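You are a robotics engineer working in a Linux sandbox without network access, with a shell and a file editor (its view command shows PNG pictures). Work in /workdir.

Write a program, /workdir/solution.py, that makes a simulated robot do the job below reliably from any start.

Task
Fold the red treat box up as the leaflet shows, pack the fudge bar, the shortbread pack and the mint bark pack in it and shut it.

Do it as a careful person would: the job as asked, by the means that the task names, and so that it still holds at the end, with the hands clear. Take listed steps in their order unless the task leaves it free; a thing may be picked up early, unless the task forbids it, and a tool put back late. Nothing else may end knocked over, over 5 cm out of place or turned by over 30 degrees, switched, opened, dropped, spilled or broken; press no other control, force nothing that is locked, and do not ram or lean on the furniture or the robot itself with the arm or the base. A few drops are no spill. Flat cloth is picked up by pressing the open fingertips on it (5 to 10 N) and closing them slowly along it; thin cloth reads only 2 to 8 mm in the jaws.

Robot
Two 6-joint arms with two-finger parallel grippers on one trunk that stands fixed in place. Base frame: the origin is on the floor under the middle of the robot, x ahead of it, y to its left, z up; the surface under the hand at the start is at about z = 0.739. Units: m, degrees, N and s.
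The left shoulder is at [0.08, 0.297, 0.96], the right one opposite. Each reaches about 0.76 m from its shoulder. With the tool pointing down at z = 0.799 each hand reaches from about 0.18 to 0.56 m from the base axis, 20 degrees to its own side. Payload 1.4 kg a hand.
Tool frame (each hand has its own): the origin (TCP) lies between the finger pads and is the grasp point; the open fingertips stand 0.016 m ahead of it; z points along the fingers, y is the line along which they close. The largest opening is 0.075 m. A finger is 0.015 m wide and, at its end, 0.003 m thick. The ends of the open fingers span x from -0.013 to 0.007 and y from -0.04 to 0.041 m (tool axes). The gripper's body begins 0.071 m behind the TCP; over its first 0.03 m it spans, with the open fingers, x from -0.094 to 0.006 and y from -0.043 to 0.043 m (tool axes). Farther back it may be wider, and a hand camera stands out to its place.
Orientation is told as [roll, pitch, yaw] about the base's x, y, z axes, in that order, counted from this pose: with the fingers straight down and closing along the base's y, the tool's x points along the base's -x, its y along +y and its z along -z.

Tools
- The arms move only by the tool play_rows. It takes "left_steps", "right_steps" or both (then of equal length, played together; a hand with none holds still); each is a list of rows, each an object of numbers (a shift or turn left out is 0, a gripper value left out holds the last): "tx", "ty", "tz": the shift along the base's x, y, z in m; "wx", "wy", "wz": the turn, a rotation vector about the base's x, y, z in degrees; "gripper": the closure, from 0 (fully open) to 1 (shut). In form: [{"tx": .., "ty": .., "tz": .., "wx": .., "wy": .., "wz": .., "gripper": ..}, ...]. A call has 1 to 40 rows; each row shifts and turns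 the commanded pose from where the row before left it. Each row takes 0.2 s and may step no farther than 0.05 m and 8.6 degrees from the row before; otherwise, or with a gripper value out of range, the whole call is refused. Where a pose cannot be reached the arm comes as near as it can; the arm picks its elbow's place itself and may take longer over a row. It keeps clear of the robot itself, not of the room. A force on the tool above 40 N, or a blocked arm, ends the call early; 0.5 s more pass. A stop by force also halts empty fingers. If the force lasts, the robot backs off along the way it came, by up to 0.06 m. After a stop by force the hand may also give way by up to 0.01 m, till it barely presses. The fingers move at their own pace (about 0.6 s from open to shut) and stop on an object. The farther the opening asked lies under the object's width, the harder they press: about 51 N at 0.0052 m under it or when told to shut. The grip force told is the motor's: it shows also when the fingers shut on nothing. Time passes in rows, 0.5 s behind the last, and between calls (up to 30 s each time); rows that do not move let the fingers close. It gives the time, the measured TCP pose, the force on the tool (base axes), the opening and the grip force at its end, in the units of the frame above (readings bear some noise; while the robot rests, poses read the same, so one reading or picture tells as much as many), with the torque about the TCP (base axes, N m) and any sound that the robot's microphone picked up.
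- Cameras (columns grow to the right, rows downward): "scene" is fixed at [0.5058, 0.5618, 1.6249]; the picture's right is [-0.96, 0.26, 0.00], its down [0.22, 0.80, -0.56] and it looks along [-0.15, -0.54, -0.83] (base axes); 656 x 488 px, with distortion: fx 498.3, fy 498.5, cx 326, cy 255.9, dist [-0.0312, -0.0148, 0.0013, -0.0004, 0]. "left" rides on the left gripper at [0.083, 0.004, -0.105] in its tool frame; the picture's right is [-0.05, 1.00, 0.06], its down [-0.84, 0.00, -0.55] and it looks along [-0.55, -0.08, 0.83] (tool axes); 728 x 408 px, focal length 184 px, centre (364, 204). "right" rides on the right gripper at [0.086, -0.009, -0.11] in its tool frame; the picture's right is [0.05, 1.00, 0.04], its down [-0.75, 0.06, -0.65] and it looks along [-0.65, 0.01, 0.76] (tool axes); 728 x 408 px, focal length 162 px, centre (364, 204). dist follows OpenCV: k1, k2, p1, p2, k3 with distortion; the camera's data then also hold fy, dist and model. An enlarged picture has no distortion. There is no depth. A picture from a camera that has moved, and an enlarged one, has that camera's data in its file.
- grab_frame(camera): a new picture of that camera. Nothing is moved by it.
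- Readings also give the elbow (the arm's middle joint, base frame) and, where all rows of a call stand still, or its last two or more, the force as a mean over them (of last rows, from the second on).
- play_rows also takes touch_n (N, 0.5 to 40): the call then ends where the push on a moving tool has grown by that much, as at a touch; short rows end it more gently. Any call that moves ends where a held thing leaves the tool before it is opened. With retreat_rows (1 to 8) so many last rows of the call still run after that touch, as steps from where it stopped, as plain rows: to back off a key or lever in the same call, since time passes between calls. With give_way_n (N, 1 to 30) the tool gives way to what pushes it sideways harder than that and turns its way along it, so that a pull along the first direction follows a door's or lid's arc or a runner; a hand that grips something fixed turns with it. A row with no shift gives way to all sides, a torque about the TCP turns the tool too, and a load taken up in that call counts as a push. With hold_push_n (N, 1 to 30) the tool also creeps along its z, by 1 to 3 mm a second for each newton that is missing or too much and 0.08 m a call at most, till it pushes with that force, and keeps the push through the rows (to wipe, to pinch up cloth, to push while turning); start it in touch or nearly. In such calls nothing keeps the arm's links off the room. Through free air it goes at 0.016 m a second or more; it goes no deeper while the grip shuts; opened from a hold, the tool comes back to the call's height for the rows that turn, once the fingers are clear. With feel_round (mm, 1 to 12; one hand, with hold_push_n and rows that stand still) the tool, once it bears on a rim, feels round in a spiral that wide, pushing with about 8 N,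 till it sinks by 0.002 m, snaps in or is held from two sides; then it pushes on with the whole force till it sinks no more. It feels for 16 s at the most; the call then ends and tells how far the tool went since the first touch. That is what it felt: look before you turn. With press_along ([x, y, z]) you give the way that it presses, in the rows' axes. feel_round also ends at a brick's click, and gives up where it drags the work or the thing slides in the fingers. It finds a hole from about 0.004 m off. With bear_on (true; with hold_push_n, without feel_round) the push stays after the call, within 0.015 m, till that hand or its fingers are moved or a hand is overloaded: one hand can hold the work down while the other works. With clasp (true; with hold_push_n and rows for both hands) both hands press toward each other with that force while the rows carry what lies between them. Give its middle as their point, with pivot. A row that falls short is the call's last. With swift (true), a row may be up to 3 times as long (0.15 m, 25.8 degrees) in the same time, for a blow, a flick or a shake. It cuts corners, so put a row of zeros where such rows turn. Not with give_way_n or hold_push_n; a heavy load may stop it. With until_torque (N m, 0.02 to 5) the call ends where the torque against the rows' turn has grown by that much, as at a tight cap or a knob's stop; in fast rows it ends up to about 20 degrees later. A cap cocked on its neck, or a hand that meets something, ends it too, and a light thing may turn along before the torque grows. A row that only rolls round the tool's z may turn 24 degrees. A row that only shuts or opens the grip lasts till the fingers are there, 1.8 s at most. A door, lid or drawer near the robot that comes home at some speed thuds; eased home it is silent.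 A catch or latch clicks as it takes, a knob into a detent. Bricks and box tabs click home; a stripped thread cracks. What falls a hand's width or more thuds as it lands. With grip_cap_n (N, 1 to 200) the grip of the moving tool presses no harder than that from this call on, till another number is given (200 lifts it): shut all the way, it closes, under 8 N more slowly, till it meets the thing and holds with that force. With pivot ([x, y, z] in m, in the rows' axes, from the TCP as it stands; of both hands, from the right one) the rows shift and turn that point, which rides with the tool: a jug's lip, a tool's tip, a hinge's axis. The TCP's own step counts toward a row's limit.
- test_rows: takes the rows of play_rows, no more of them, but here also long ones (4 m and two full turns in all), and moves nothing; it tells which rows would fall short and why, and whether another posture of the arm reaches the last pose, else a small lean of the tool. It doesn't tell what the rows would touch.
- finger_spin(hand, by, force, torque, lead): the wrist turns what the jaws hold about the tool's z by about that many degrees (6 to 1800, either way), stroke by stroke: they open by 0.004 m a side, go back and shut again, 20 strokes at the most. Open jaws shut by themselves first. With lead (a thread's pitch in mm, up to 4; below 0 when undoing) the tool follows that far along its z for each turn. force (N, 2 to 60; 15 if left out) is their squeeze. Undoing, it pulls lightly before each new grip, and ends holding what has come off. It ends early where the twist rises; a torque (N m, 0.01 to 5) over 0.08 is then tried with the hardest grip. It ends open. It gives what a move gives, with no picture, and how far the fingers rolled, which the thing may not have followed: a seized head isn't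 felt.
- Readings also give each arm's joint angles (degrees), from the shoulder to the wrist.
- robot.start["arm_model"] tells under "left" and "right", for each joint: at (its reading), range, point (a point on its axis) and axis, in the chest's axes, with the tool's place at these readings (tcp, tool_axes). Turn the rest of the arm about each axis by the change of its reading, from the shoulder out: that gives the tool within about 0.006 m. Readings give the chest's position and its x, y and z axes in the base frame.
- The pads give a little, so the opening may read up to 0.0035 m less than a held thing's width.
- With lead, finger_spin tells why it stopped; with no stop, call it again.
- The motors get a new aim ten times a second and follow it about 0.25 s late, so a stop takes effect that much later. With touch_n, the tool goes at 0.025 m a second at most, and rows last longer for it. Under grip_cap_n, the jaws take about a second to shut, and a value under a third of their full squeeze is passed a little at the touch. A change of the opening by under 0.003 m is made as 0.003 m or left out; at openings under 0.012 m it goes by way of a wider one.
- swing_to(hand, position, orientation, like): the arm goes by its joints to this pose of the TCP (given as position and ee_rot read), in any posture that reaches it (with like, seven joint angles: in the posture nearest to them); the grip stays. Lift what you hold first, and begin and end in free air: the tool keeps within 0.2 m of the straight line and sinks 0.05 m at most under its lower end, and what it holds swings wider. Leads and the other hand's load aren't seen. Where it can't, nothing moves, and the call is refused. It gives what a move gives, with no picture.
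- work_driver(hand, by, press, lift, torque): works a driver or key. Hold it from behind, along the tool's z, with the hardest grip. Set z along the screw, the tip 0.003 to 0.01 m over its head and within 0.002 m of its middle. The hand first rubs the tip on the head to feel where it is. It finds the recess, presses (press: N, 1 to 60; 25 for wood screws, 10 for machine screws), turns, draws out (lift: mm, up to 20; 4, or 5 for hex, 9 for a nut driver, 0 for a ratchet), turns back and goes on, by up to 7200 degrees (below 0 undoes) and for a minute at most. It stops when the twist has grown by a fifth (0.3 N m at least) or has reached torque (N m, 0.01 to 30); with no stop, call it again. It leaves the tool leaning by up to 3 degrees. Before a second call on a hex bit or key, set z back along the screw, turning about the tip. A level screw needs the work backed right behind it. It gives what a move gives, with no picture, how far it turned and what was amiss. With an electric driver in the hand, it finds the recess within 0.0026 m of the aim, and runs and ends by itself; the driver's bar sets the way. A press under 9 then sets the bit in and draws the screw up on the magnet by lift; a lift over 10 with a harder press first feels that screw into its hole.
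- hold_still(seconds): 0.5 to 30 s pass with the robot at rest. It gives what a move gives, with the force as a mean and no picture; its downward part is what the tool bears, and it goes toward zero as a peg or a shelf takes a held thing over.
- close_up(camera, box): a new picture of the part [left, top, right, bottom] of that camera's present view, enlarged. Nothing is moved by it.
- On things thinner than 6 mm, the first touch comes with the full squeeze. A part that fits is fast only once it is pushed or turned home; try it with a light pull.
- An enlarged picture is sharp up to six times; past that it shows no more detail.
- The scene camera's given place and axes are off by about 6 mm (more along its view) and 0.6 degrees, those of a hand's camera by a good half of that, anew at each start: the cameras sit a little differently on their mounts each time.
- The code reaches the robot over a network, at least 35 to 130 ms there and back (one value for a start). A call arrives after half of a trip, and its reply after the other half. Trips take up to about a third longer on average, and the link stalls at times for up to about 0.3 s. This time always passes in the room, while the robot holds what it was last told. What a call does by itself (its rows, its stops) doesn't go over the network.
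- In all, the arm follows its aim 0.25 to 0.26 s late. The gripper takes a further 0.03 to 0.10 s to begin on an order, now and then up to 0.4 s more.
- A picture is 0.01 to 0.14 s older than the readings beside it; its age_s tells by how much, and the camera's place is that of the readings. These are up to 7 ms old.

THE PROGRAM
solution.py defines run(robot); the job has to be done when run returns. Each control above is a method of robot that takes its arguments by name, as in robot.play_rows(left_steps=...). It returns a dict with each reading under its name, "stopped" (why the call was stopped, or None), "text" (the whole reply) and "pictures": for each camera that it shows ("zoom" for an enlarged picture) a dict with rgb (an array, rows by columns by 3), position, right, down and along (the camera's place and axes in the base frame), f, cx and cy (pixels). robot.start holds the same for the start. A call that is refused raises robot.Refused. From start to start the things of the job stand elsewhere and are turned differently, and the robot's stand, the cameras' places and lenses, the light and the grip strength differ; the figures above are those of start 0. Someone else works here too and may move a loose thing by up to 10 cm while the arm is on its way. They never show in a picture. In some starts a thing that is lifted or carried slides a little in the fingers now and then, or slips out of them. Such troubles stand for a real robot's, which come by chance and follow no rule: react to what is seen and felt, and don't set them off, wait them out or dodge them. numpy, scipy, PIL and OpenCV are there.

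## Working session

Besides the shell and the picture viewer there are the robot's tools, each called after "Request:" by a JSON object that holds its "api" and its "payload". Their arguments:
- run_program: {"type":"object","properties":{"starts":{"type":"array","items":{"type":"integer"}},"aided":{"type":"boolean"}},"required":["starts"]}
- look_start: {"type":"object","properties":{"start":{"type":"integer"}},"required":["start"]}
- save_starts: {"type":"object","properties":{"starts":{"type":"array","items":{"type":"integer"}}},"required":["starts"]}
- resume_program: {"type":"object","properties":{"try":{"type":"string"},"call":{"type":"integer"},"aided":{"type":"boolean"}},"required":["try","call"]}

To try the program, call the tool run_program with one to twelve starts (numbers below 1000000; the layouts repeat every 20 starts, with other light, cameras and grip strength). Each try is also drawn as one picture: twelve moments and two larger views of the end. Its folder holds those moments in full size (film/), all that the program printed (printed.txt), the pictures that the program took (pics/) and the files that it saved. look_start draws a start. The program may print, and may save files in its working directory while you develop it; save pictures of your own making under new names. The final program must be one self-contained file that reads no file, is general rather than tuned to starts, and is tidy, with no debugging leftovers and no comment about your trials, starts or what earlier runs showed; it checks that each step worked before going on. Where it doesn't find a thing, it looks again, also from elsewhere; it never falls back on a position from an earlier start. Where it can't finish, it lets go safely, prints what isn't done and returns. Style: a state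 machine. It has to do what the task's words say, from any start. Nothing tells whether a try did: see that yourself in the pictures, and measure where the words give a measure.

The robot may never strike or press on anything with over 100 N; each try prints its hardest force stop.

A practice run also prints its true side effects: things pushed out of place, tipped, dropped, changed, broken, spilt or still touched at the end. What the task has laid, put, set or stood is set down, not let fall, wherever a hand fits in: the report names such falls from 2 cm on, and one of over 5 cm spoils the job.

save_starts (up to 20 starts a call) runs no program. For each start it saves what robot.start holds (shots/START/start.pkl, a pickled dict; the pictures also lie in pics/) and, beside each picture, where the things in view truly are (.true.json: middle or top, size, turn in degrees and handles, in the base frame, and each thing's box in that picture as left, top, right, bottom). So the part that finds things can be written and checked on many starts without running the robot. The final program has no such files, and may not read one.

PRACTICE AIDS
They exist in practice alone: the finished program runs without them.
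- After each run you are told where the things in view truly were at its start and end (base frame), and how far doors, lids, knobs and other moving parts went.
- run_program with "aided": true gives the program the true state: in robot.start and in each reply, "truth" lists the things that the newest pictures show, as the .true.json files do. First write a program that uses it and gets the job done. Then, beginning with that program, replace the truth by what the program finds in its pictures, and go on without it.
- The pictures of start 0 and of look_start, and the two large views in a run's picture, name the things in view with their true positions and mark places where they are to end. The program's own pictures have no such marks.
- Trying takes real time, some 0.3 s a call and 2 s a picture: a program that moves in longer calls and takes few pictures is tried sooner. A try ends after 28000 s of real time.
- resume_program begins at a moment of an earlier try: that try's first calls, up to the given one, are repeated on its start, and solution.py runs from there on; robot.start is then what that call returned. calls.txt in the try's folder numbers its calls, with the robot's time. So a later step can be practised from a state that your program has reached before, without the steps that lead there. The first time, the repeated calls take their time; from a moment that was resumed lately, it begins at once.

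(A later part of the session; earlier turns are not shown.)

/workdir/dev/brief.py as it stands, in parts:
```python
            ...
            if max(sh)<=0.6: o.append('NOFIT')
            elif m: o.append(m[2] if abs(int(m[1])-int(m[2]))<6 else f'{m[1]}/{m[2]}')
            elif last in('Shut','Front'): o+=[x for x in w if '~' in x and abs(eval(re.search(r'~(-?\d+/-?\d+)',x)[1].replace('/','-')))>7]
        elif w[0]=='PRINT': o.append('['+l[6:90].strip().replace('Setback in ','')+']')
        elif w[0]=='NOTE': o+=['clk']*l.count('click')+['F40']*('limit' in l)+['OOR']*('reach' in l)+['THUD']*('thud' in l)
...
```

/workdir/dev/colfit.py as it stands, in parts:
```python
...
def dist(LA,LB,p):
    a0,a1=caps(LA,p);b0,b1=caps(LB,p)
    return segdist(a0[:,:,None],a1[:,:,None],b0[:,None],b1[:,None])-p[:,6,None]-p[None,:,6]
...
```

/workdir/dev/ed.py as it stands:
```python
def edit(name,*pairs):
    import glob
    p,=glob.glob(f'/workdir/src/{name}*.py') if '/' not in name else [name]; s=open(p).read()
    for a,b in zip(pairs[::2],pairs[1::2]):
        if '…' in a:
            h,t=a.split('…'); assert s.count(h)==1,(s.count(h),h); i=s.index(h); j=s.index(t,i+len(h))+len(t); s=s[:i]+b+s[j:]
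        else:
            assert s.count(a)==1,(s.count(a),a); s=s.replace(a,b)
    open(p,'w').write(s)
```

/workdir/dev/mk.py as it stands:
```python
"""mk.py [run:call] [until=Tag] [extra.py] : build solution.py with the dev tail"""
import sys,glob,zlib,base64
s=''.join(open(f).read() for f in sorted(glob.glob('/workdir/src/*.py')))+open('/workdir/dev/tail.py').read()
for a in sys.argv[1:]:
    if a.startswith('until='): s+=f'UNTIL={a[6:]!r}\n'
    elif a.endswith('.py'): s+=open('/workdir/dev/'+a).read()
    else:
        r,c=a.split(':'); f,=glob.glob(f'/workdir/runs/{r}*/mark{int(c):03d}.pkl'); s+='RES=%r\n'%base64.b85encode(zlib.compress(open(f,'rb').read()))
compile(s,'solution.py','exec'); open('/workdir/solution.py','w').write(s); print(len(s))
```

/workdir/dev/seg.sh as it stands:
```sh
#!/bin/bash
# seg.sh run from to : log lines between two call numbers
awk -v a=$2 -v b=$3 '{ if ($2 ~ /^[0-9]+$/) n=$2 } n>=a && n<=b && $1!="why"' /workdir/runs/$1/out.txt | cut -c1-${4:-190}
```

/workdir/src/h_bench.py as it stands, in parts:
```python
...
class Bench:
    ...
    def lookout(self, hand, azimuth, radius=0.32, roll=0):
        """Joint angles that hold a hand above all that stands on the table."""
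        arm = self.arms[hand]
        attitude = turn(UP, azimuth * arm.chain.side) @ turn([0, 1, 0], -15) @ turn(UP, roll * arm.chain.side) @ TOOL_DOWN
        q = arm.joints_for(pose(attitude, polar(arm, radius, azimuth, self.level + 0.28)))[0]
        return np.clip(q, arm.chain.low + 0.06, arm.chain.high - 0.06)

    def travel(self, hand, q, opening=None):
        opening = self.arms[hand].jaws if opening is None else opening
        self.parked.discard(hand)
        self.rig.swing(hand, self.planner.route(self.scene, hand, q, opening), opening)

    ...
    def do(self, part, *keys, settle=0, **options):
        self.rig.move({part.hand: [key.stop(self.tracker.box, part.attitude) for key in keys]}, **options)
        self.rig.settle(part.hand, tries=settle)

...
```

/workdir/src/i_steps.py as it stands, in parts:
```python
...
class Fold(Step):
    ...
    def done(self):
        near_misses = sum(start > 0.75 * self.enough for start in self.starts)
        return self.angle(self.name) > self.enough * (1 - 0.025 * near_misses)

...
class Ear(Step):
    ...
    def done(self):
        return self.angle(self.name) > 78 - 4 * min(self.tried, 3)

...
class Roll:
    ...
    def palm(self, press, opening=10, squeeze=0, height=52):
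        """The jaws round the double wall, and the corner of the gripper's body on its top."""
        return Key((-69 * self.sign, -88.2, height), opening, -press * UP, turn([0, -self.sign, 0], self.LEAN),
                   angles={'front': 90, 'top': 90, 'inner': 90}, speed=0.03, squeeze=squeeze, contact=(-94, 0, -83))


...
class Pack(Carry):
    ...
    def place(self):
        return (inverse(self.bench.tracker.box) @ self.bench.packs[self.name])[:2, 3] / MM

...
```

```bash
cd /workdir && cat > /tmp/e.py <<'EOF'
from ed import edit
edit('i',"""        for _ in range(3):
            with suppress(Trouble):
                bench.do(work, roll.palm(2, squeeze=10), rest=3)
                bench.do(work, roll.palm(25, squeeze=10), roll.palm(25, 12), rest=3)
            if bench.rig.clicks >= clicks + 2:
                break
""","""        for press in (6, 12, 25, 25, 30):
            with suppress(Trouble):
                bench.do(work, roll.palm(2, squeeze=10), rest=3)
                bench.do(work, roll.palm(2, 12), rest=3)
                bench.do(work, *[roll.palm(force, 12) for force in range(3, press + 1, 2)], rest=1)
                bench.do(work, roll.palm(press, squeeze=10), rest=3)
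            if bench.rig.clicks >= clicks + 2:
                break
""",
"bench.do(work, roll.palm(0, 12), roll.palm(0, 24), roll.palm(0, 24, height=115)._replace(speed=0.06))",
"bench.do(work, roll.palm(0, squeeze=10), rest=2)\n        bench.do(work, roll.palm(0, 24), roll.palm(0, 24, height=115)._replace(speed=0.06))")
edit('h',"""        if match > 0.5:
            self.packs[name] = place
        return match > 0.5
""","""        found = match > (0.3 if math.dist(place[:2, 3], near[:2]) < 0.03 else 0.5)
        if found:
            self.packs[name] = place
        return found
""",
"""                self.travel(hand, self.lookout(hand, azimuth, 0.35, roll))
""","""                with suppress(Trouble):
                    self.travel(hand, self.lookout(hand, azimuth, 0.35, roll))
""","self.level + 0.28","self.level + 0.3")
EOF
dev/py /tmp/e.py; python3 dev/mk.py 086_start2:331 until=Ear;  dev/seg.sh 086_start9 193 232 150; dev/seg.sh 086_start6 162 190 150; dev/seg.sh 086_start13 469 498 150
```

```text
190499
look 193 sl 0.87 (423 90 -173) 0s
MARK 193 Fold:side-
ACT 193 t341 Fold:side- L(-66 -28 2)z(0 0 -100)x(0 -100 0)-1
look 197 sl 0.88 (423 90 -173) 0s
do 200 L(-106 -26 9) e(-2 2 3) F(13 -7 2)
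do 201 L(-104 -31 0) e(0 -3 0) F(-5 5 25) B(434 89 -174)
do 202 L(-102 -29 1) e(-1 -1 2) F(-7 4 21) o70/15
do 203 L(-102 -28 0) e(-1 0 0) F(-4 -1 21) o70/16
do 204 L(-84 -31 15) e(9 -3 -4) F(-9 3 20) o53/0 B(426 87 -174) side-=6
do 205 L(-102 -29 63) e(-3 -1 -5) F(0 -1 -3)
look 207 sl 0.87 (415 88 -173) side-~6/6 0s
ACT 207 t365 Fold:side- L(-66 -28 2)z(0 0 -100)x(0 -100 0)-1
do 212 L(-107 -27 7) e(-3 1 1) F(14 -7 1)
do 213 L(-105 -30 -1) e(-1 -2 0) F(5 -2 25)
do 214 L(-102 -28 0) e(-1 0 1) F(-6 4 22) o68/8
do 215 L(-101 -29 -2) e(0 -1 -1) F(-11 3 21) o68/7
do 216 L(-87 -28 15) e(4 0 -5) F(-10 3 17) o48/0 B(416 85 -173) side-=10
do 217 L(-105 -28 62) e(-2 -2 -5) F(1 0 -4)
look 219 sl 0.86 (406 86 -172) side-~9/10 0s
ACT 219 t388 Fold:side- L(-66 0 2)z(0 0 -100)x(0 -100 0)-0
do 224 L(-101 -1 5) e(3 -1 -2) F(-10 8 -2)
do 225 L(-102 -2 0) e(2 -2 -1) F(-2 2 25)
do 226 L(-99 -1 1) e(1 -1 0) F(-7 5 20) o70/8
do 227 L(-87 -2 18) e(4 -2 -2) F(-8 4 19) o60/0
do 228 L(-105 0 63) e(-4 0 -4) F(1 -1 -3)
look 230 sl 0.85 (405 86 -172) side-~13/11 0s
ACT 230 t408 Fold:side- L(-66 0 2)z(0 0 -100)x(0 -100 0)-0
look 162 sl 0.84 (395 63 -180) 0s
MARK 162 Fold:side-
ACT 162 t248 Fold:side- L(-66 -28 2)z(0 0 -100)x(0 -100 0)-1
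look 166 sl 0.84 (395 63 -180) 0s
do 169 L(-101 -29 1) e(3 -1 -5) F(-12 6 -2)
do 170 L(-101 -30 -3) e(3 -2 -3) F(-5 4 25)
do 171 L(-100 -29 -1) e(1 -1 -1) F(-6 3 19) o72/11
do 172 L(-101 -27 -2) e(0 1 -2) F(-5 1 22) o72/11
do 173 L(-88 -28 14) e(5 0 -6) F(-10 3 18) o50/0
do 174 L(-108 -26 62) e(-1 0 -5) F(1 -1 -4)
look 176 sl 0.86 (395 63 -180) side-~-1/0 0s
ACT 176 t272 Fold:side- L(-66 0 2)z(0 17 -98)x(0 -98 -17)-2
do 179 L(-103 -1 6) e(1 -1 0) F(13 -6 0)
do 180 L(-101 -3 -2) e(3 -3 -2) F(9 -1 24)
do 181 L(-101 -2 -1) e(0 -2 0) F(-6 3 20) o73/8
do 182 L(-99 0 -3) e(2 0 -2) F(-10 2 21) o72/16
do 183 L(-87 0 15) e(5 0 -4) F(-10 4 18) o52/0
do 184 L(-107 3 62) e(-1 0 -5) F(1 -1 -4)
look 186 sl 0.87 (395 63 -180) side-~4/1 0s
ACT 186 t293 Fold:side- L(-66 0 2)z(0 17 -98)x(0 -98 -17)-2
do 189 L(-105 0 5) e(-1 0 -1) F(12 -5 0)
do 190 L(-103 -1 -2) e(1 -1 -2) F(1 3 25)
look 469 sl 0.72 0.72 0.72 0.31 (406 -74 5) wing+~92/92 1s
MARK 469 Fold:wing-
ACT 469 t802 Fold:wing- L(-54 240 2)z(0 0 -100)x(0 100 0)-0
look 473 sl 0.88 (405 -74 5) 0s
do 476 L(-91 241 6) e(1 1 0) F(-4 1 0)
do 477 L(-95 244 -2) e(-3 4 -2) F(2 -2 21)
do 478 L(-90 242 -1) e(-2 2 -1) F(-6 0 22) o70/16
do 479 L(-91 243 -1) e(-2 3 -1) F(-9 0 20) o70/16
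do 480 L(-78 245 18) e(-1 5 -1) F(-10 3 24) o47/0
do 481 L(-90 240 66) e(3 -1 -2) F(-1 0 -4)
look 483 sl 0.86 (405 -74 5) wing-~-0/2 0s
ACT 483 t827 Fold:wing- L(-54 240 2)z(0 0 -100)x(0 100 0)-2
do 488 L(-92 241 4) e(-1 1 -2) F(-1 2 -4)
do 489 L(-94 244 -2) e(-2 4 -2) F(3 -2 20)
do 490 L(-89 243 -2) e(-1 3 -1) F(-4 0 23) o70/10
do 491 L(-90 244 -1) e(-2 4 -1) F(-8 -1 20) o70/11
do 492 L(-78 246 18) e(0 6 -1) F(-11 3 23) o47/0
do 493 L(-91 241 65) e(3 -1 -2) F(-1 0 -3)
look 495 sl 0.88 (405 -74 5) wing-~-0/1 0s
ACT 495 t850 Fold:wing- L(-54 218 2)z(0 -17 -98)x(0 98 -17)-4
```

Request:
{"api": "resume_program", "payload": {"try": "086_start2", "call": 331, "aided": true}}

```text
start 2: the program ran to its end; ended at 668 s after 51 calls; force stops 0; side effects: none; picture: runs/087_start2/film.png
truly, at the start (base frame, m): red treat box middle [0.376, 0.206, 0.74], turned 174.0 degrees; fudge bar middle [0.338, 0.698, 0.749], turned -114.0 degrees; red treat box inside top [0.375, 0.204, 0.742], turned 174.0 degrees; shortbread pack middle [0.401, 0.523, 0.748], turned -37.0 degrees; mint bark pack middle [0.435, -0.249, 0.748], turned 144.0 degrees; red treat box right lid wing middle [0.251, -0.013, 0.74], turned to 0.0 degrees (shut 90.0, open 0.0); red treat box lid middle [0.352, -0.02, 0.74], turned to 0.0 degrees (shut 90.0, open 0.0); red treat box right back ear middle [0.253, 0.103, 0.74], turned to 0.0 degrees (shut 90.0, open 0.0); red treat box back wall middle [0.364, 0.09, 0.74], turned to -0.0 degrees (shut 90.0, open 0.0); red treat box right front ear middle [0.277, 0.334, 0.74], turned to -0.0 degrees (shut 90.0, open 0.0); red treat box lid flap middle [0.341, -0.126, 0.74], turned to 0.0 degrees (shut 90.0, open 0.0); red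 treat box wall top middle [0.391, 0.349, 0.74], turned to -0.0 degrees (shut 90.0, open 0.0); red treat box front wall middle [0.388, 0.322, 0.74], turned to -0.0 degrees (shut 90.0, open 0.0); red treat box left lid wing middle [0.452, -0.034, 0.74], turned to 0.0 degrees (shut 90.0, open 0.0); red treat box inner wall middle [0.394, 0.377, 0.74], turned to 0.0 degrees (shut 90.0, open 0.0); red treat box right side middle [0.265, 0.218, 0.74], turned to 0.0 degrees (shut 90.0, open 0.0)
truly, at the end (base frame, m): red treat box middle [0.396, 0.043, 0.74], turned -179.0 degrees; fudge bar middle [0.338, 0.698, 0.749], turned -114.0 degrees; red treat box inside top [0.396, 0.041, 0.742], turned -179.0 degrees; shortbread pack middle [0.401, 0.523, 0.748], turned -37.0 degrees; mint bark pack middle [0.486, -0.405, 0.748], turned 167.0 degrees; red treat box wall top middle [0.395, 0.131, 0.79], turned to 88.0 degrees (shut 90.0, open 0.0); red treat box inner wall middle [0.395, 0.127, 0.766], turned to 91.2 degrees (shut 90.0, open 0.0); red treat box front wall middle [0.395, 0.135, 0.765], turned to 89.4 degrees (shut 90.0, open 0.0); red treat box right side middle [0.31, 0.042, 0.765], turned to 89.7 degrees (shut 90.0, open 0.0); red treat box left side middle [0.483, 0.044, 0.765], turned to 89.2 degrees (shut 90.0, open 0.0); red treat box right back ear middle [0.305, -0.073, 0.765], turned to -13.5 degrees (shut 90.0, open 0.0); red treat box back wall middle [0.398, -0.074, 0.74], turned to 0.0 degrees (shut 90.0, open 0.0); red treat box left back ear middle [0.489, -0.071, 0.765], turned to -9.3 degrees (shut 90.0, open 0.0); red treat box lid middle [0.399, -0.184, 0.74], turned to -0.0 degrees (shut 90.0, open 0.0); treat box leaflet middle [0.673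, 0.248, 0.872], turned -81.0 degrees; red treat box right lid wing middle [0.298, -0.189, 0.74], turned to 0.2 degrees (shut 90.0, open 0.0)
truly, parts that move: red treat box right lid wing turns from 90 (shut) to 0 (open) degrees: 0 at the start, 0 to 0.2 on the way, 0.2 at the end; red treat box lid turns from 90 (shut) to 0 (open) degrees: 0 at the start, -0.1 to 0 on the way, -0 at the end; red treat box right back ear turns from 90 (shut) to 0 (open) degrees: 0 at the start, -35.6 to 0.2 on the way, -13.5 at the end; red treat box back wall turns from 90 (shut) to 0 (open) degrees: -0 at the start, -0.1 to 0.1 on the way, 0 at the end; red treat box right front ear turns from 90 (shut) to 0 (open) degrees: -0 at the start, -35.2 to 165.5 on the way, 89.6 at the end; red treat box lid flap turns from 90 (shut) to 0 (open) degrees: 0 at the start, 0 to 0 on the way, 0 at the end; red treat box wall top turns from 90 (shut) to 0 (open) degrees: -0 at the start, -0 to 90 on the way, 88 at the end; red treat box front wall turns from 90 (shut) to 0 (open) degrees: -0 at the start, -0.1 to 90.6 on the way, 89.4 at the end
```

```bash
cd /workdir && dev/seg.sh 087_start2 355 400 150
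```

```text
do 355 L(49 -78 34) e(-1 1 -2) F(6 -3 6) o50/1 inner=97
do 356 L(49 -74 32) e(-1 4 3) F(8 -3 5) o38/0 inner=107
do 357 L(49 -74 30) e(-1 3 10) F(5 -3 10) o34/2 inner=112
do 358 L(49 -77 28) e(-1 5 18) F(3 -3 13) o28/18 inner=117 top=23
do 359 L(48 -87 27) e(-2 1 17) F(-6 3 7) o9/48 inner=125 top=50 side-=87
do 360 L(48 -86 24) e(-2 2 13) F(-3 2 5) o13/6 top=46
do 361 L(48 -86 23) e(-1 2 13) F(-2 0 9) o13/5
do 362 L(49 -88 21) e(-1 0 11) F(1 1 11) o8/52 top=56
do 363 L(48 -88 22) e(-1 0 12) F(2 0 4) o8/51 inner=122
do 364 L(48 -87 21) e(-2 1 11) F(3 -1 4) o11/7 top=51
do 365 L(51 -87 14) e(1 1 4) F(1 0 16) o10/4 top=56
do 366 L(50 -88 14) e(1 0 4) F(-1 1 17) o8/39
do 367 L(50 -88 15) e(1 0 5) F(1 1 1) o8/39
do 368 L(49 -87 15) e(0 1 5) F(1 1 2) o12/0 inner=118
do 369 L(53 -88 9) e(4 0 -1) F(3 -1 28) o12/1 inner=106 top=70
do 370 L(53 -89 10) e(4 -1 -1) F(-1 2 28) o9/52
do 371 L(49 -88 13) e(0 0 3) F(1 0 1) o9/52 top=72
do 372 L(49 -88 13) e(0 0 3) F(1 0 2) o12/0
NOTE ['heard: click, click']
do 373 L(52 -88 8) e(3 0 -3) F(1 0 28) o12/1 inner=91 top=89
do 374 L(53 -89 7) e(4 -1 -3) F(0 1 27) o9/53
do 375 L(48 -88 11) e(-1 0 0) F(5 -2 -3) o9/52
do 376 L(50 -90 71) e(1 -2 -2) F(2 1 -4) o24/0
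look 382 sl 0.91 (389 43 -179) front~96/89 0s
MARK 382 Ear:be+
```

```bash
cd /workdir && sed -i 's/for press in (6, 12, 25, 25, 30):/for press in (6, 13, 25, 25, 25, 28, 28, 28):/' src/i_steps.py && python3 dev/mk.py
```

```text
129552
```

Request:
{"api": "run_program", "payload": {"starts": [11,12,14,15,16,17,18], "aided": true}}

```text
start 11: the program ran to its end; ended at 1391 s after 767 calls; force stops 0; side effects: none; picture: runs/088_start11/film.png
truly, at the start (base frame, m): red treat box middle [0.322, 0.017, 0.734], turned -12.0 degrees; fudge bar middle [0.635, 0.124, 0.743], turned -117.0 degrees; red treat box inside top [0.322, 0.019, 0.736], turned -12.0 degrees; shortbread pack middle [0.256, -0.316, 0.742], turned 33.0 degrees; mint bark pack middle [0.521, 0.318, 0.742], turned -44.0 degrees; red treat box lid middle [0.371, 0.239, 0.734], turned to 0.0 degrees (shut 90.0, open 0.0); red treat box back wall middle [0.347, 0.131, 0.734], turned to -0.0 degrees (shut 90.0, open 0.0); red treat box left lid wing middle [0.273, 0.264, 0.734], turned to 0.0 degrees (shut 90.0, open 0.0); red treat box left back ear middle [0.239, 0.154, 0.734], turned to 0.0 degrees (shut 90.0, open 0.0); red treat box right lid wing middle [0.47, 0.221, 0.734], turned to 0.0 degrees (shut 90.0, open 0.0); red treat box lid flap middle [0.394, 0.343, 0.734], turned to 0.0 degrees (shut 90.0, open 0.0); red treat box right back ear middle [0.455, 0.106, 0.734], turned to 0.0 degrees (shut 90.0, open 0.0); red treat box front wall middle [0.297, -0.096, 0.734], turned to -0.0 degrees (shut 90.0, open 0.0); red treat box wall top middle [0.291, -0.124, 0.734], turned to -0.0 degrees (shut 90.0, open 0.0); red treat box inner wall middle [0.285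, -0.15, 0.734], turned to 0.0 degrees (shut 90.0, open 0.0); red treat box left front ear middle [0.188, -0.074, 0.734], turned to -0.0 degrees (shut 90.0, open 0.0)
truly, at the end (base frame, m): red treat box middle [0.404, -0.05, 0.734], turned 0.0 degrees; spray bottle middle [0.227, -0.524, 0.868], turned 153.0 degrees; copper tumbler middle [0.539, -0.519, 0.817], turned -149.0 degrees; red treat box wall top middle [0.405, -0.139, 0.784], turned to 88.1 degrees (shut 90.0, open 0.0); red treat box left front ear middle [0.347, -0.139, 0.759], turned to 89.6 degrees (shut 90.0, open 0.0); red treat box front wall middle [0.405, -0.142, 0.759], turned to 89.4 degrees (shut 90.0, open 0.0); red treat box inner wall middle [0.405, -0.135, 0.759], turned to 91.1 degrees (shut 90.0, open 0.0)
truly, parts that move: red treat box lid turns from 90 (shut) to 0 (open) degrees: 0 at the start, -1.4 to 94.6 on the way, 94.6 at the end; red treat box back wall turns from 90 (shut) to 0 (open) degrees: -0 at the start, -0.3 to 90.5 on the way, 87.6 at the end; red treat box left lid wing turns from 90 (shut) to 0 (open) degrees: 0 at the start, 0 to 164.4 on the way, 89.8 at the end; red treat box left back ear turns from 90 (shut) to 0 (open) degrees: 0 at the start, -54.4 to 167.6 on the way, 89.5 at the end; red treat box right lid wing turns from 90 (shut) to 0 (open) degrees: 0 at the start, 0 to 168.3 on the way, 93 at the end; red treat box lid flap turns from 90 (shut) to 0 (open) degrees: 0 at the start, 0 to 114 on the way, 85.1 at the end; red treat box right back ear turns from 90 (shut) to 0 (open) degrees: 0 at the start, -71.9 to 165.8 on the way, 89.5 at the end; red treat box front wall turns from 90 (shut) to 0 (open) degrees: -0 at the start, -0.1 to 90.6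 on the way, 89.4 at the end
Setback in act: a hand fell short of its path.

start 12: the program ran to its end; ended at 1313 s after 746 calls; force stops 0; side effects: none; picture: runs/088_start12/film.png
truly, at the start (base frame, m): red treat box middle [0.407, -0.047, 0.744], turned 14.0 degrees; fudge bar middle [0.301, 0.35, 0.753], turned 14.0 degrees; red treat box inside top [0.407, -0.046, 0.746], turned 14.0 degrees; shortbread pack middle [0.28, -0.368, 0.752], turned -159.0 degrees; mint bark pack middle [0.422, 0.462, 0.752], turned -40.0 degrees; red treat box lid middle [0.353, 0.173, 0.744], turned to 0.0 degrees (shut 90.0, open 0.0); green cup middle [0.24, -0.594, 0.825], turned -90.0 degrees; red treat box lid flap middle [0.328, 0.277, 0.744], turned to 0.0 degrees (shut 90.0, open 0.0); red treat box left lid wing middle [0.254, 0.152, 0.744], turned to 0.0 degrees (shut 90.0, open 0.0); red treat box right lid wing middle [0.451, 0.201, 0.744], turned to 0.0 degrees (shut 90.0, open 0.0); red treat box back wall middle [0.379, 0.066, 0.744], turned to -0.0 degrees (shut 90.0, open 0.0); red treat box left back ear middle [0.272, 0.039, 0.744], turned to 0.0 degrees (shut 90.0, open 0.0); red treat box right back ear middle [0.487, 0.091, 0.744], turned to 0.0 degrees (shut 90.0, open 0.0); red treat box inner wall middle [0.448, -0.214, 0.744], turned to 0.0 degrees (shut 90.0, open 0.0); red treat box left front ear middle [0.327, -0.188, 0.744], turned to -0.0 degrees (shut 90.0, open 0.0); red treat box left side middle [0.299, -0.074, 0.744], turned to 0.0 degrees (shut 90.0, open 0.0)
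truly, at the end (base frame, m): red treat box middle [0.405, -0.062, 0.744], turned 2.0 degrees; red treat box inside top [0.405, -0.06, 0.746], turned 2.0 degrees; green cup middle [0.24, -0.594, 0.825], turned -90.0 degrees; flour canister middle [0.571, 0.543, 0.803], turned -134.0 degrees; red treat box wall top middle [0.407, -0.15, 0.794], turned to 83.0 degrees (shut 90.0, open 0.0); red treat box left front ear middle [0.35, -0.152, 0.769], turned to 89.6 degrees (shut 90.0, open 0.0); red treat box front wall middle [0.407, -0.154, 0.769], turned to 89.5 degrees (shut 90.0, open 0.0); red treat box inner wall middle [0.407, -0.146, 0.77], turned to 96.1 degrees (shut 90.0, open 0.0); red treat box lid flap middle [0.407, -0.142, 0.766], turned to 85.1 degrees (shut 90.0, open 0.0)
truly, parts that move: red treat box lid turns from 90 (shut) to 0 (open) degrees: 0 at the start, -1.3 to 94.6 on the way, 94.6 at the end; red treat box lid flap turns from 90 (shut) to 0 (open) degrees: 0 at the start, 0 to 106.4 on the way, 85.1 at the end; red treat box left lid wing turns from 90 (shut) to 0 (open) degrees: 0 at the start, 0 to 166.8 on the way, 89.8 at the end; red treat box right lid wing turns from 90 (shut) to 0 (open) degrees: 0 at the start, 0 to 165.5 on the way, 91.7 at the end; red treat box back wall turns from 90 (shut) to 0 (open) degrees: -0 at the start, -0.1 to 90.5 on the way, 87.6 at the end; red treat box left back ear turns from 90 (shut) to 0 (open) degrees: 0 at the start, -76.5 to 161 on the way, 89.6 at the end; red treat box right back ear turns from 90 (shut) to 0 (open) degrees: 0 at the start, -32.5 to 160 on the way, 89.6 at the end; red treat box inner wall turns from 90 (shut) to 0 (open) degrees: 0 at the start, -0.1 to 110.5 on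 the way, 96.1 at the end

start 14: the program ran to its end; ended at 1221 s after 712 calls; force stops 0; side effects: none; picture: runs/088_start14/film.png
truly, at the start (base frame, m): red treat box middle [0.467, 0.115, 0.739], turned 121.0 degrees; fudge bar middle [0.425, 0.552, 0.748], turned -126.0 degrees; red treat box inside top [0.465, 0.114, 0.741], turned 121.0 degrees; shortbread pack middle [0.577, 0.51, 0.748], turned 117.0 degrees; mint bark pack middle [0.344, -0.282, 0.748], turned 62.0 degrees; red treat box lid middle [0.272, -0.003, 0.739], turned to -0.0 degrees (shut 90.0, open 0.0); red treat box right lid wing middle [0.217, 0.082, 0.739], turned to 0.0 degrees (shut 90.0, open 0.0); red treat box lid flap middle [0.181, -0.058, 0.739], turned to -0.0 degrees (shut 90.0, open 0.0); red treat box back wall middle [0.367, 0.055, 0.739], turned to -0.0 degrees (shut 90.0, open 0.0); red treat box left lid wing middle [0.322, -0.091, 0.739], turned to 0.0 degrees (shut 90.0, open 0.0); red treat box right back ear middle [0.31, 0.15, 0.739], turned to 0.0 degrees (shut 90.0, open 0.0); red treat box left back ear middle [0.425, -0.04, 0.739], turned to 0.0 degrees (shut 90.0, open 0.0); red treat box right side middle [0.409, 0.21, 0.739], turned to 0.0 degrees (shut 90.0, open 0.0); red treat box left side middle [0.524, 0.02, 0.739], turned to -0.0 degrees (shut 90.0, open 0.0); red treat box front wall middle [0.566, 0.176, 0.739], turned to -0.0 degrees (shut 90.0, open 0.0); red treat box right front ear middle [0.509, 0.271, 0.739], turned to -0.0 degrees (shut 90.0, open 0.0)
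truly, at the end (base frame, m): red treat box middle [0.386, 0.056, 0.739], turned 176.0 degrees; fudge bar middle [0.389, 0.099, 0.751], turned 176.0 degrees; red treat box inside top [0.386, 0.054, 0.741], turned 176.0 degrees; shortbread pack middle [0.387, 0.047, 0.751], turned 176.0 degrees; mint bark pack middle [0.381, -0.004, 0.75], turned -4.0 degrees; flour canister middle [0.308, -0.502, 0.798], turned 68.0 degrees
truly, parts that move: red treat box lid turns from 90 (shut) to 0 (open) degrees: -0 at the start, -1.2 to 92.4 on the way, 92.4 at the end; red treat box right lid wing turns from 90 (shut) to 0 (open) degrees: 0 at the start, 0 to 166.9 on the way, 90.3 at the end; red treat box lid flap turns from 90 (shut) to 0 (open) degrees: -0 at the start, -0 to 115.2 on the way, 87.8 at the end; red treat box back wall turns from 90 (shut) to 0 (open) degrees: -0 at the start, -0 to 90.5 on the way, 89.8 at the end; red treat box left lid wing turns from 90 (shut) to 0 (open) degrees: 0 at the start, 0 to 167.3 on the way, 89.8 at the end; red treat box right back ear turns from 90 (shut) to 0 (open) degrees: 0 at the start, -29.4 to 158.7 on the way, 89.6 at the end; red treat box left back ear turns from 90 (shut) to 0 (open) degrees: 0 at the start, -31.7 to 157.4 on the way, 89.6 at the end; red treat box right side turns from 90 (shut) to 0 (open) degrees: 0 at the start, 0 to 148.9 on the way, 89.4 at the end
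Setback in act: a hand fell short of its path.

start 15: the program ran to its end; ended at 1330 s after 757 calls; force stops 0; side effects: none; picture: runs/088_start15/film.png
truly, at the start (base frame, m): red treat box middle [0.356, -0.129, 0.739], turned 15.0 degrees; fudge bar middle [0.393, 0.325, 0.749], turned -75.0 degrees; red treat box inside top [0.356, -0.127, 0.741], turned 15.0 degrees; shortbread pack middle [0.212, -0.542, 0.749], turned 167.0 degrees; mint bark pack middle [0.544, 0.26, 0.749], turned -123.0 degrees; red treat box left side middle [0.249, -0.158, 0.739], turned to 0.0 degrees (shut 90.0, open 0.0); red treat box left front ear middle [0.28, -0.271, 0.739], turned to -0.0 degrees (shut 90.0, open 0.0); red treat box lid middle [0.297, 0.091, 0.739], turned to 0.0 degrees (shut 90.0, open 0.0); red treat box left lid wing middle [0.199, 0.068, 0.739], turned to 0.0 degrees (shut 90.0, open 0.0); red treat box front wall middle [0.386, -0.241, 0.739], turned to -0.0 degrees (shut 90.0, open 0.0); red treat box lid flap middle [0.27, 0.194, 0.739], turned to 0.0 degrees (shut 90.0, open 0.0); red treat box wall top middle [0.394, -0.268, 0.739], turned to -0.0 degrees (shut 90.0, open 0.0); red treat box left back ear middle [0.219, -0.046, 0.739], turned to 0.0 degrees (shut 90.0, open 0.0); red treat box back wall middle [0.326, -0.016, 0.739], turned to -0.0 degrees (shut 90.0, open 0.0); red treat box inner wall middle [0.401, -0.294, 0.739], turned to 0.0 degrees (shut 90.0, open 0.0); red treat box right lid wing middle [0.394, 0.12, 0.739], turned to 0.0 degrees (shut 90.0, open 0.0)
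truly, at the end (base frame, m): red treat box middle [0.392, -0.019, 0.739], turned 1.0 degrees
truly, parts that move: red treat box left side turns from 90 (shut) to 0 (open) degrees: 0 at the start, 0 to 150 on the way, 89.4 at the end; red treat box left front ear turns from 90 (shut) to 0 (open) degrees: -0 at the start, -33.9 to 169.1 on the way, 89.6 at the end; red treat box lid turns from 90 (shut) to 0 (open) degrees: 0 at the start, -1.3 to 92.5 on the way, 92.5 at the end; red treat box left lid wing turns from 90 (shut) to 0 (open) degrees: 0 at the start, 0 to 162.7 on the way, 90.1 at the end; red treat box front wall turns from 90 (shut) to 0 (open) degrees: -0 at the start, -0.1 to 90.5 on the way, 89.5 at the end; red treat box lid flap turns from 90 (shut) to 0 (open) degrees: 0 at the start, 0 to 112.9 on the way, 87.7 at the end; red treat box wall top turns from 90 (shut) to 0 (open) degrees: -0 at the start, -0 to 95.9 on the way, 81 at the end; red treat box left back ear turns from 90 (shut) to 0 (open) degrees: 0 at the start, -34.4 to 165.2 on the way, 89.6 at the end

start 16: the program ran to its end; ended at 1293 s after 719 calls; force stops 0; side effects: none; picture: runs/088_start16/film.png
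truly, at the start (base frame, m): red treat box middle [0.444, 0.016, 0.741], turned 178.0 degrees; fudge bar middle [0.472, -0.37, 0.748], turned -177.0 degrees; red treat box inside top [0.444, 0.015, 0.742], turned 178.0 degrees; shortbread pack middle [0.457, 0.306, 0.749], turned 84.0 degrees; mint bark pack middle [0.377, 0.348, 0.749], turned -115.0 degrees; red treat box right back ear middle [0.33, -0.096, 0.741], turned to 0.0 degrees (shut 90.0, open 0.0); red treat box right side middle [0.333, 0.019, 0.741], turned to 0.0 degrees (shut 90.0, open 0.0); red treat box right front ear middle [0.336, 0.137, 0.741], turned to -0.0 degrees (shut 90.0, open 0.0); red treat box right lid wing middle [0.337, -0.211, 0.741], turned to 0.0 degrees (shut 90.0, open 0.0); red treat box back wall middle [0.441, -0.1, 0.741], turned to -0.0 degrees (shut 90.0, open 0.0); red treat box front wall middle [0.447, 0.133, 0.741], turned to -0.0 degrees (shut 90.0, open 0.0); red treat box wall top middle [0.448, 0.16, 0.741], turned to -0.0 degrees (shut 90.0, open 0.0); red treat box inner wall middle [0.449, 0.188, 0.741], turned to 0.0 degrees (shut 90.0, open 0.0); red treat box lid middle [0.438, -0.211, 0.741], turned to 0.0 degrees (shut 90.0, open 0.0); red treat box left front ear middle [0.558, 0.131, 0.741], turned to -0.0 degrees (shut 90.0, open 0.0); red treat box left back ear middle [0.552, -0.102, 0.741], turned to 0.0 degrees (shut 90.0, open 0.0)
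truly, at the end (base frame, m): red treat box middle [0.378, 0.035, 0.741], turned 180.0 degrees; fudge bar middle [0.375, 0.077, 0.751], turned 180.0 degrees; green cup middle [0.427, 0.508, 0.822], turned 109.0 degrees
truly, parts that move: red treat box right back ear turns from 90 (shut) to 0 (open) degrees: 0 at the start, -31.9 to 160.5 on the way, 89.5 at the end; red treat box right side turns from 90 (shut) to 0 (open) degrees: 0 at the start, 0 to 149.6 on the way, 89.6 at the end; red treat box right front ear turns from 90 (shut) to 0 (open) degrees: -0 at the start, -31.5 to 171.9 on the way, 89.6 at the end; red treat box right lid wing turns from 90 (shut) to 0 (open) degrees: 0 at the start, 0 to 163.7 on the way, 89.7 at the end; red treat box back wall turns from 90 (shut) to 0 (open) degrees: -0 at the start, -0.1 to 90.5 on the way, 87.6 at the end; red treat box front wall turns from 90 (shut) to 0 (open) degrees: -0 at the start, -0.1 to 90.6 on the way, 89.4 at the end; red treat box wall top turns from 90 (shut) to 0 (open) degrees: -0 at the start, -0 to 90.4 on the way, 87.5 at the end; red treat box inner wall turns from 90 (shut) to 0 (open) degrees: 0 at the start, -0.1 to 128.7 on the way, 91.6 at the end

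start 17: the program ran to its end; ended at 1256 s after 712 calls; force stops 0; side effects: none; picture: runs/088_start17/film.png
truly, at the start (base frame, m): red treat box middle [0.437, -0.047, 0.733], turned 129.0 degrees; fudge bar middle [0.416, 0.295, 0.742], turned 118.0 degrees; red treat box inside top [0.436, -0.048, 0.735], turned 129.0 degrees; shortbread pack middle [0.501, 0.282, 0.741], turned 117.0 degrees; mint bark pack middle [0.384, -0.506, 0.741], turned 122.0 degrees; red treat box lid middle [0.26, -0.189, 0.733], turned to -0.0 degrees (shut 90.0, open 0.0); red treat box back wall middle [0.346, -0.12, 0.733], turned to -0.0 degrees (shut 90.0, open 0.0); red treat box right lid wing middle [0.194, -0.112, 0.733], turned to 0.0 degrees (shut 90.0, open 0.0); red treat box left lid wing middle [0.32, -0.27, 0.733], turned to 0.0 degrees (shut 90.0, open 0.0); red treat box right back ear middle [0.278, -0.033, 0.733], turned to 0.0 degrees (shut 90.0, open 0.0); red treat box left back ear middle [0.416, -0.206, 0.733], turned to 0.0 degrees (shut 90.0, open 0.0); red treat box lid flap middle [0.177, -0.256, 0.733], turned to 0.0 degrees (shut 90.0, open 0.0); red treat box right side middle [0.368, 0.039, 0.733], turned to 0.0 degrees (shut 90.0, open 0.0); red treat box left side middle [0.507, -0.134, 0.733], turned to 0.0 degrees (shut 90.0, open 0.0); red treat box front wall middle [0.528, 0.025, 0.733], turned to -0.0 degrees (shut 90.0, open 0.0); red treat box right front ear middle [0.46, 0.113, 0.733], turned to -0.0 degrees (shut 90.0, open 0.0)
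truly, at the end (base frame, m): red treat box middle [0.382, 0.018, 0.733], turned 174.0 degrees; cleaner bottle middle [0.436, -0.672, 0.857], turned 79.0 degrees
truly, parts that move: red treat box lid turns from 90 (shut) to 0 (open) degrees: -0 at the start, -1.3 to 94.6 on the way, 94.6 at the end; red treat box back wall turns from 90 (shut) to 0 (open) degrees: -0 at the start, -0.6 to 90.5 on the way, 87.6 at the end; red treat box right lid wing turns from 90 (shut) to 0 (open) degrees: 0 at the start, 0 to 163.9 on the way, 90.2 at the end; red treat box left lid wing turns from 90 (shut) to 0 (open) degrees: 0 at the start, 0 to 167 on the way, 93.2 at the end; red treat box right back ear turns from 90 (shut) to 0 (open) degrees: 0 at the start, -46.9 to 160.9 on the way, 89.6 at the end; red treat box left back ear turns from 90 (shut) to 0 (open) degrees: 0 at the start, -36.9 to 161.8 on the way, 89.6 at the end; red treat box lid flap turns from 90 (shut) to 0 (open) degrees: 0 at the start, 0 to 113.7 on the way, 85.1 at the end; red treat box right side turns from 90 (shut) to 0 (open) degrees: 0 at the start, 0 to 153.7 on the way, 89.6 at the end

start 18: the program ran to its end; ended at 1318 s after 770 calls; force stops 0; side effects: none; picture: runs/088_start18/film.png
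truly, at the start (base frame, m): red treat box middle [0.415, 0.021, 0.738], turned -177.0 degrees; fudge bar middle [0.545, 0.34, 0.748], turned -110.0 degrees; red treat box inside top [0.415, 0.019, 0.74], turned -177.0 degrees; shortbread pack middle [0.361, -0.53, 0.747], turned -149.0 degrees; mint bark pack middle [0.357, 0.264, 0.747], turned -6.0 degrees; red treat box inner wall middle [0.407, 0.192, 0.738], turned to 0.0 degrees (shut 90.0, open 0.0); red treat box wall top middle [0.408, 0.165, 0.738], turned to -0.0 degrees (shut 90.0, open 0.0); red treat box right front ear middle [0.299, 0.133, 0.738], turned to -0.0 degrees (shut 90.0, open 0.0); red treat box front wall middle [0.409, 0.137, 0.738], turned to -0.0 degrees (shut 90.0, open 0.0); red treat box right back ear middle [0.309, -0.1, 0.738], turned to 0.0 degrees (shut 90.0, open 0.0); red treat box right lid wing middle [0.324, -0.214, 0.738], turned to 0.0 degrees (shut 90.0, open 0.0); red treat box back wall middle [0.42, -0.095, 0.738], turned to -0.0 degrees (shut 90.0, open 0.0); red treat box right side middle [0.304, 0.016, 0.738], turned to 0.0 degrees (shut 90.0, open 0.0); red treat box left front ear middle [0.52, 0.143, 0.738], turned to -0.0 degrees (shut 90.0, open 0.0); red treat box lid middle [0.425, -0.206, 0.738], turned to 0.0 degrees (shut 90.0, open 0.0); red treat box left side middle [0.526, 0.026, 0.738], turned to 0.0 degrees (shut 90.0, open 0.0)
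truly, at the end (base frame, m): red treat box middle [0.375, 0.028, 0.738], turned 178.0 degrees; fudge bar middle [0.38, 0.07, 0.751], turned 177.0 degrees
truly, parts that move: red treat box inner wall turns from 90 (shut) to 0 (open) degrees: 0 at the start, -0.2 to 124 on the way, 91.3 at the end; red treat box wall top turns from 90 (shut) to 0 (open) degrees: -0 at the start, -0 to 90 on the way, 87.9 at the end; red treat box right front ear turns from 90 (shut) to 0 (open) degrees: -0 at the start, -32.4 to 167.8 on the way, 89.6 at the end; red treat box front wall turns from 90 (shut) to 0 (open) degrees: -0 at the start, -0 to 90.7 on the way, 89.4 at the end; red treat box right back ear turns from 90 (shut) to 0 (open) degrees: 0 at the start, -32.9 to 169.4 on the way, 89.4 at the end; red treat box right lid wing turns from 90 (shut) to 0 (open) degrees: 0 at the start, 0 to 165.5 on the way, 90.3 at the end; red treat box back wall turns from 90 (shut) to 0 (open) degrees: -0 at the start, -0.1 to 90.5 on the way, 87.8 at the end; red treat box right side turns from 90 (shut) to 0 (open) degrees: 0 at the start, 0 to 149.8 on the way, 89.6 at the end
Setback in act: the mint bark pack is not in the jaws.
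```

```bash
cd /workdir && sed -i "s/if m: o.append/XX/; s/            elif m: o.append/            elif m and acted: o.append/; s/^            last=t$/            last=t; acted=False/; s/^        elif w\[0\]=='PRINT'/        elif w[0]=='do': acted=acted or not last[:2] in ('fe','be') or ' '+last+'=1' in l\n&/" dev/brief.py; python3 dev/brief.py 088 | cut -c1-1100
```

```text
  File "/workdir/dev/brief.py", line 15
    elif last in('Shut','Front'): o+=[x for x in w if '~' in x and abs(eval(re.search(r'~(-?\d+/-?\d+)',x)[1].replace('/','-')))>7]
    ^^^^
SyntaxError: invalid syntax
```

```bash
cd /workdir && ls && wc -l src/*.py && cat dev/brief.py && cat dev/mk.py
```

```text
dev
out.txt
pics
runs
shots
solution.py
src
start0
   150 src/a_kin.py
   147 src/b_box.py
   133 src/c_arm.py
   127 src/d_rig.py
   281 src/e_plan.py
   311 src/f_eye.py
   143 src/g_room.py
   210 src/h_bench.py
   784 src/i_steps.py
   201 src/j_job.py
  2487 total
"""brief.py run-prefix : one compact line per try"""
import sys,glob,re
for d in sorted(sum([glob.glob(f'/workdir/runs/{a}*') for a in sys.argv[1:]],[])):
    o=[]; last=None
    for l in open(d+'/out.txt'):
        w=l.split()
        if w[0]=='ACT':
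            t=w[3].replace(':_','').replace('Fold:','').replace('Ear:','').replace('SetAside:','^').replace('Pack:','')
            if t!=last: o.append(f'|{w[1]} {t}')
            last=t; acted=False
        elif w[0]=='look' and last:
            m=re.search(r' '+re.escape(last)+r'~(-?\d+)/(-?\d+)',l); sh=[float(x) for x in w[3:7] if re.fullmatch(r'\d\.\d\d',x)]
            if max(sh)<=0.6: o.append('NOFIT')
            elXX(m[2] if abs(int(m[1])-int(m[2]))<6 else f'{m[1]}/{m[2]}')
            elif last in('Shut','Front'): o+=[x for x in w if '~' in x and abs(eval(re.search(r'~(-?\d+/-?\d+)',x)[1].replace('/','-')))>7]
        elif w[0]=='do': acted=acted or not last[:2] in ('fe','be') or ' '+last+'=1' in l
        elif w[0]=='PRINT': o.append('['+l[6:90].strip().replace('Setback in ','')+']')
        elif w[0]=='NOTE': o+=['clk']*l.count('click')+['F40']*('limit' in l)+['OOR']*('reach' in l)+['THUD']*('thud' in l)
        elif w[0]=='CRASH': o.append(l[-330:])
        elif w[0]=='END': o+=w[:3]+[x for x in w[3:] if abs(int(x.split('=')[1])-90)>3]
    print(d[14:],*o,'\n')
"""mk.py [run:call] [until=Tag] [extra.py] : build solution.py with the dev tail"""
import sys,glob,zlib,base64
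s=''.join(open(f).read() for f in sorted(glob.glob('/workdir/src/*.py')))+open('/workdir/dev/tail.py').read()
for a in sys.argv[1:]:
    if a.startswith('until='): s+=f'UNTIL={a[6:]!r}\n'
    elif a.endswith('.py'): s+=open('/workdir/dev/'+a).read()
    else:
        r,c=a.split(':'); f,=glob.glob(f'/workdir/runs/{r}*/mark{int(c):03d}.pkl'); s+='RES=%r\n'%base64.b85encode(zlib.compress(open(f,'rb').read()))
compile(s,'solution.py','exec'); open('/workdir/solution.py','w').write(s); print(len(s))
```

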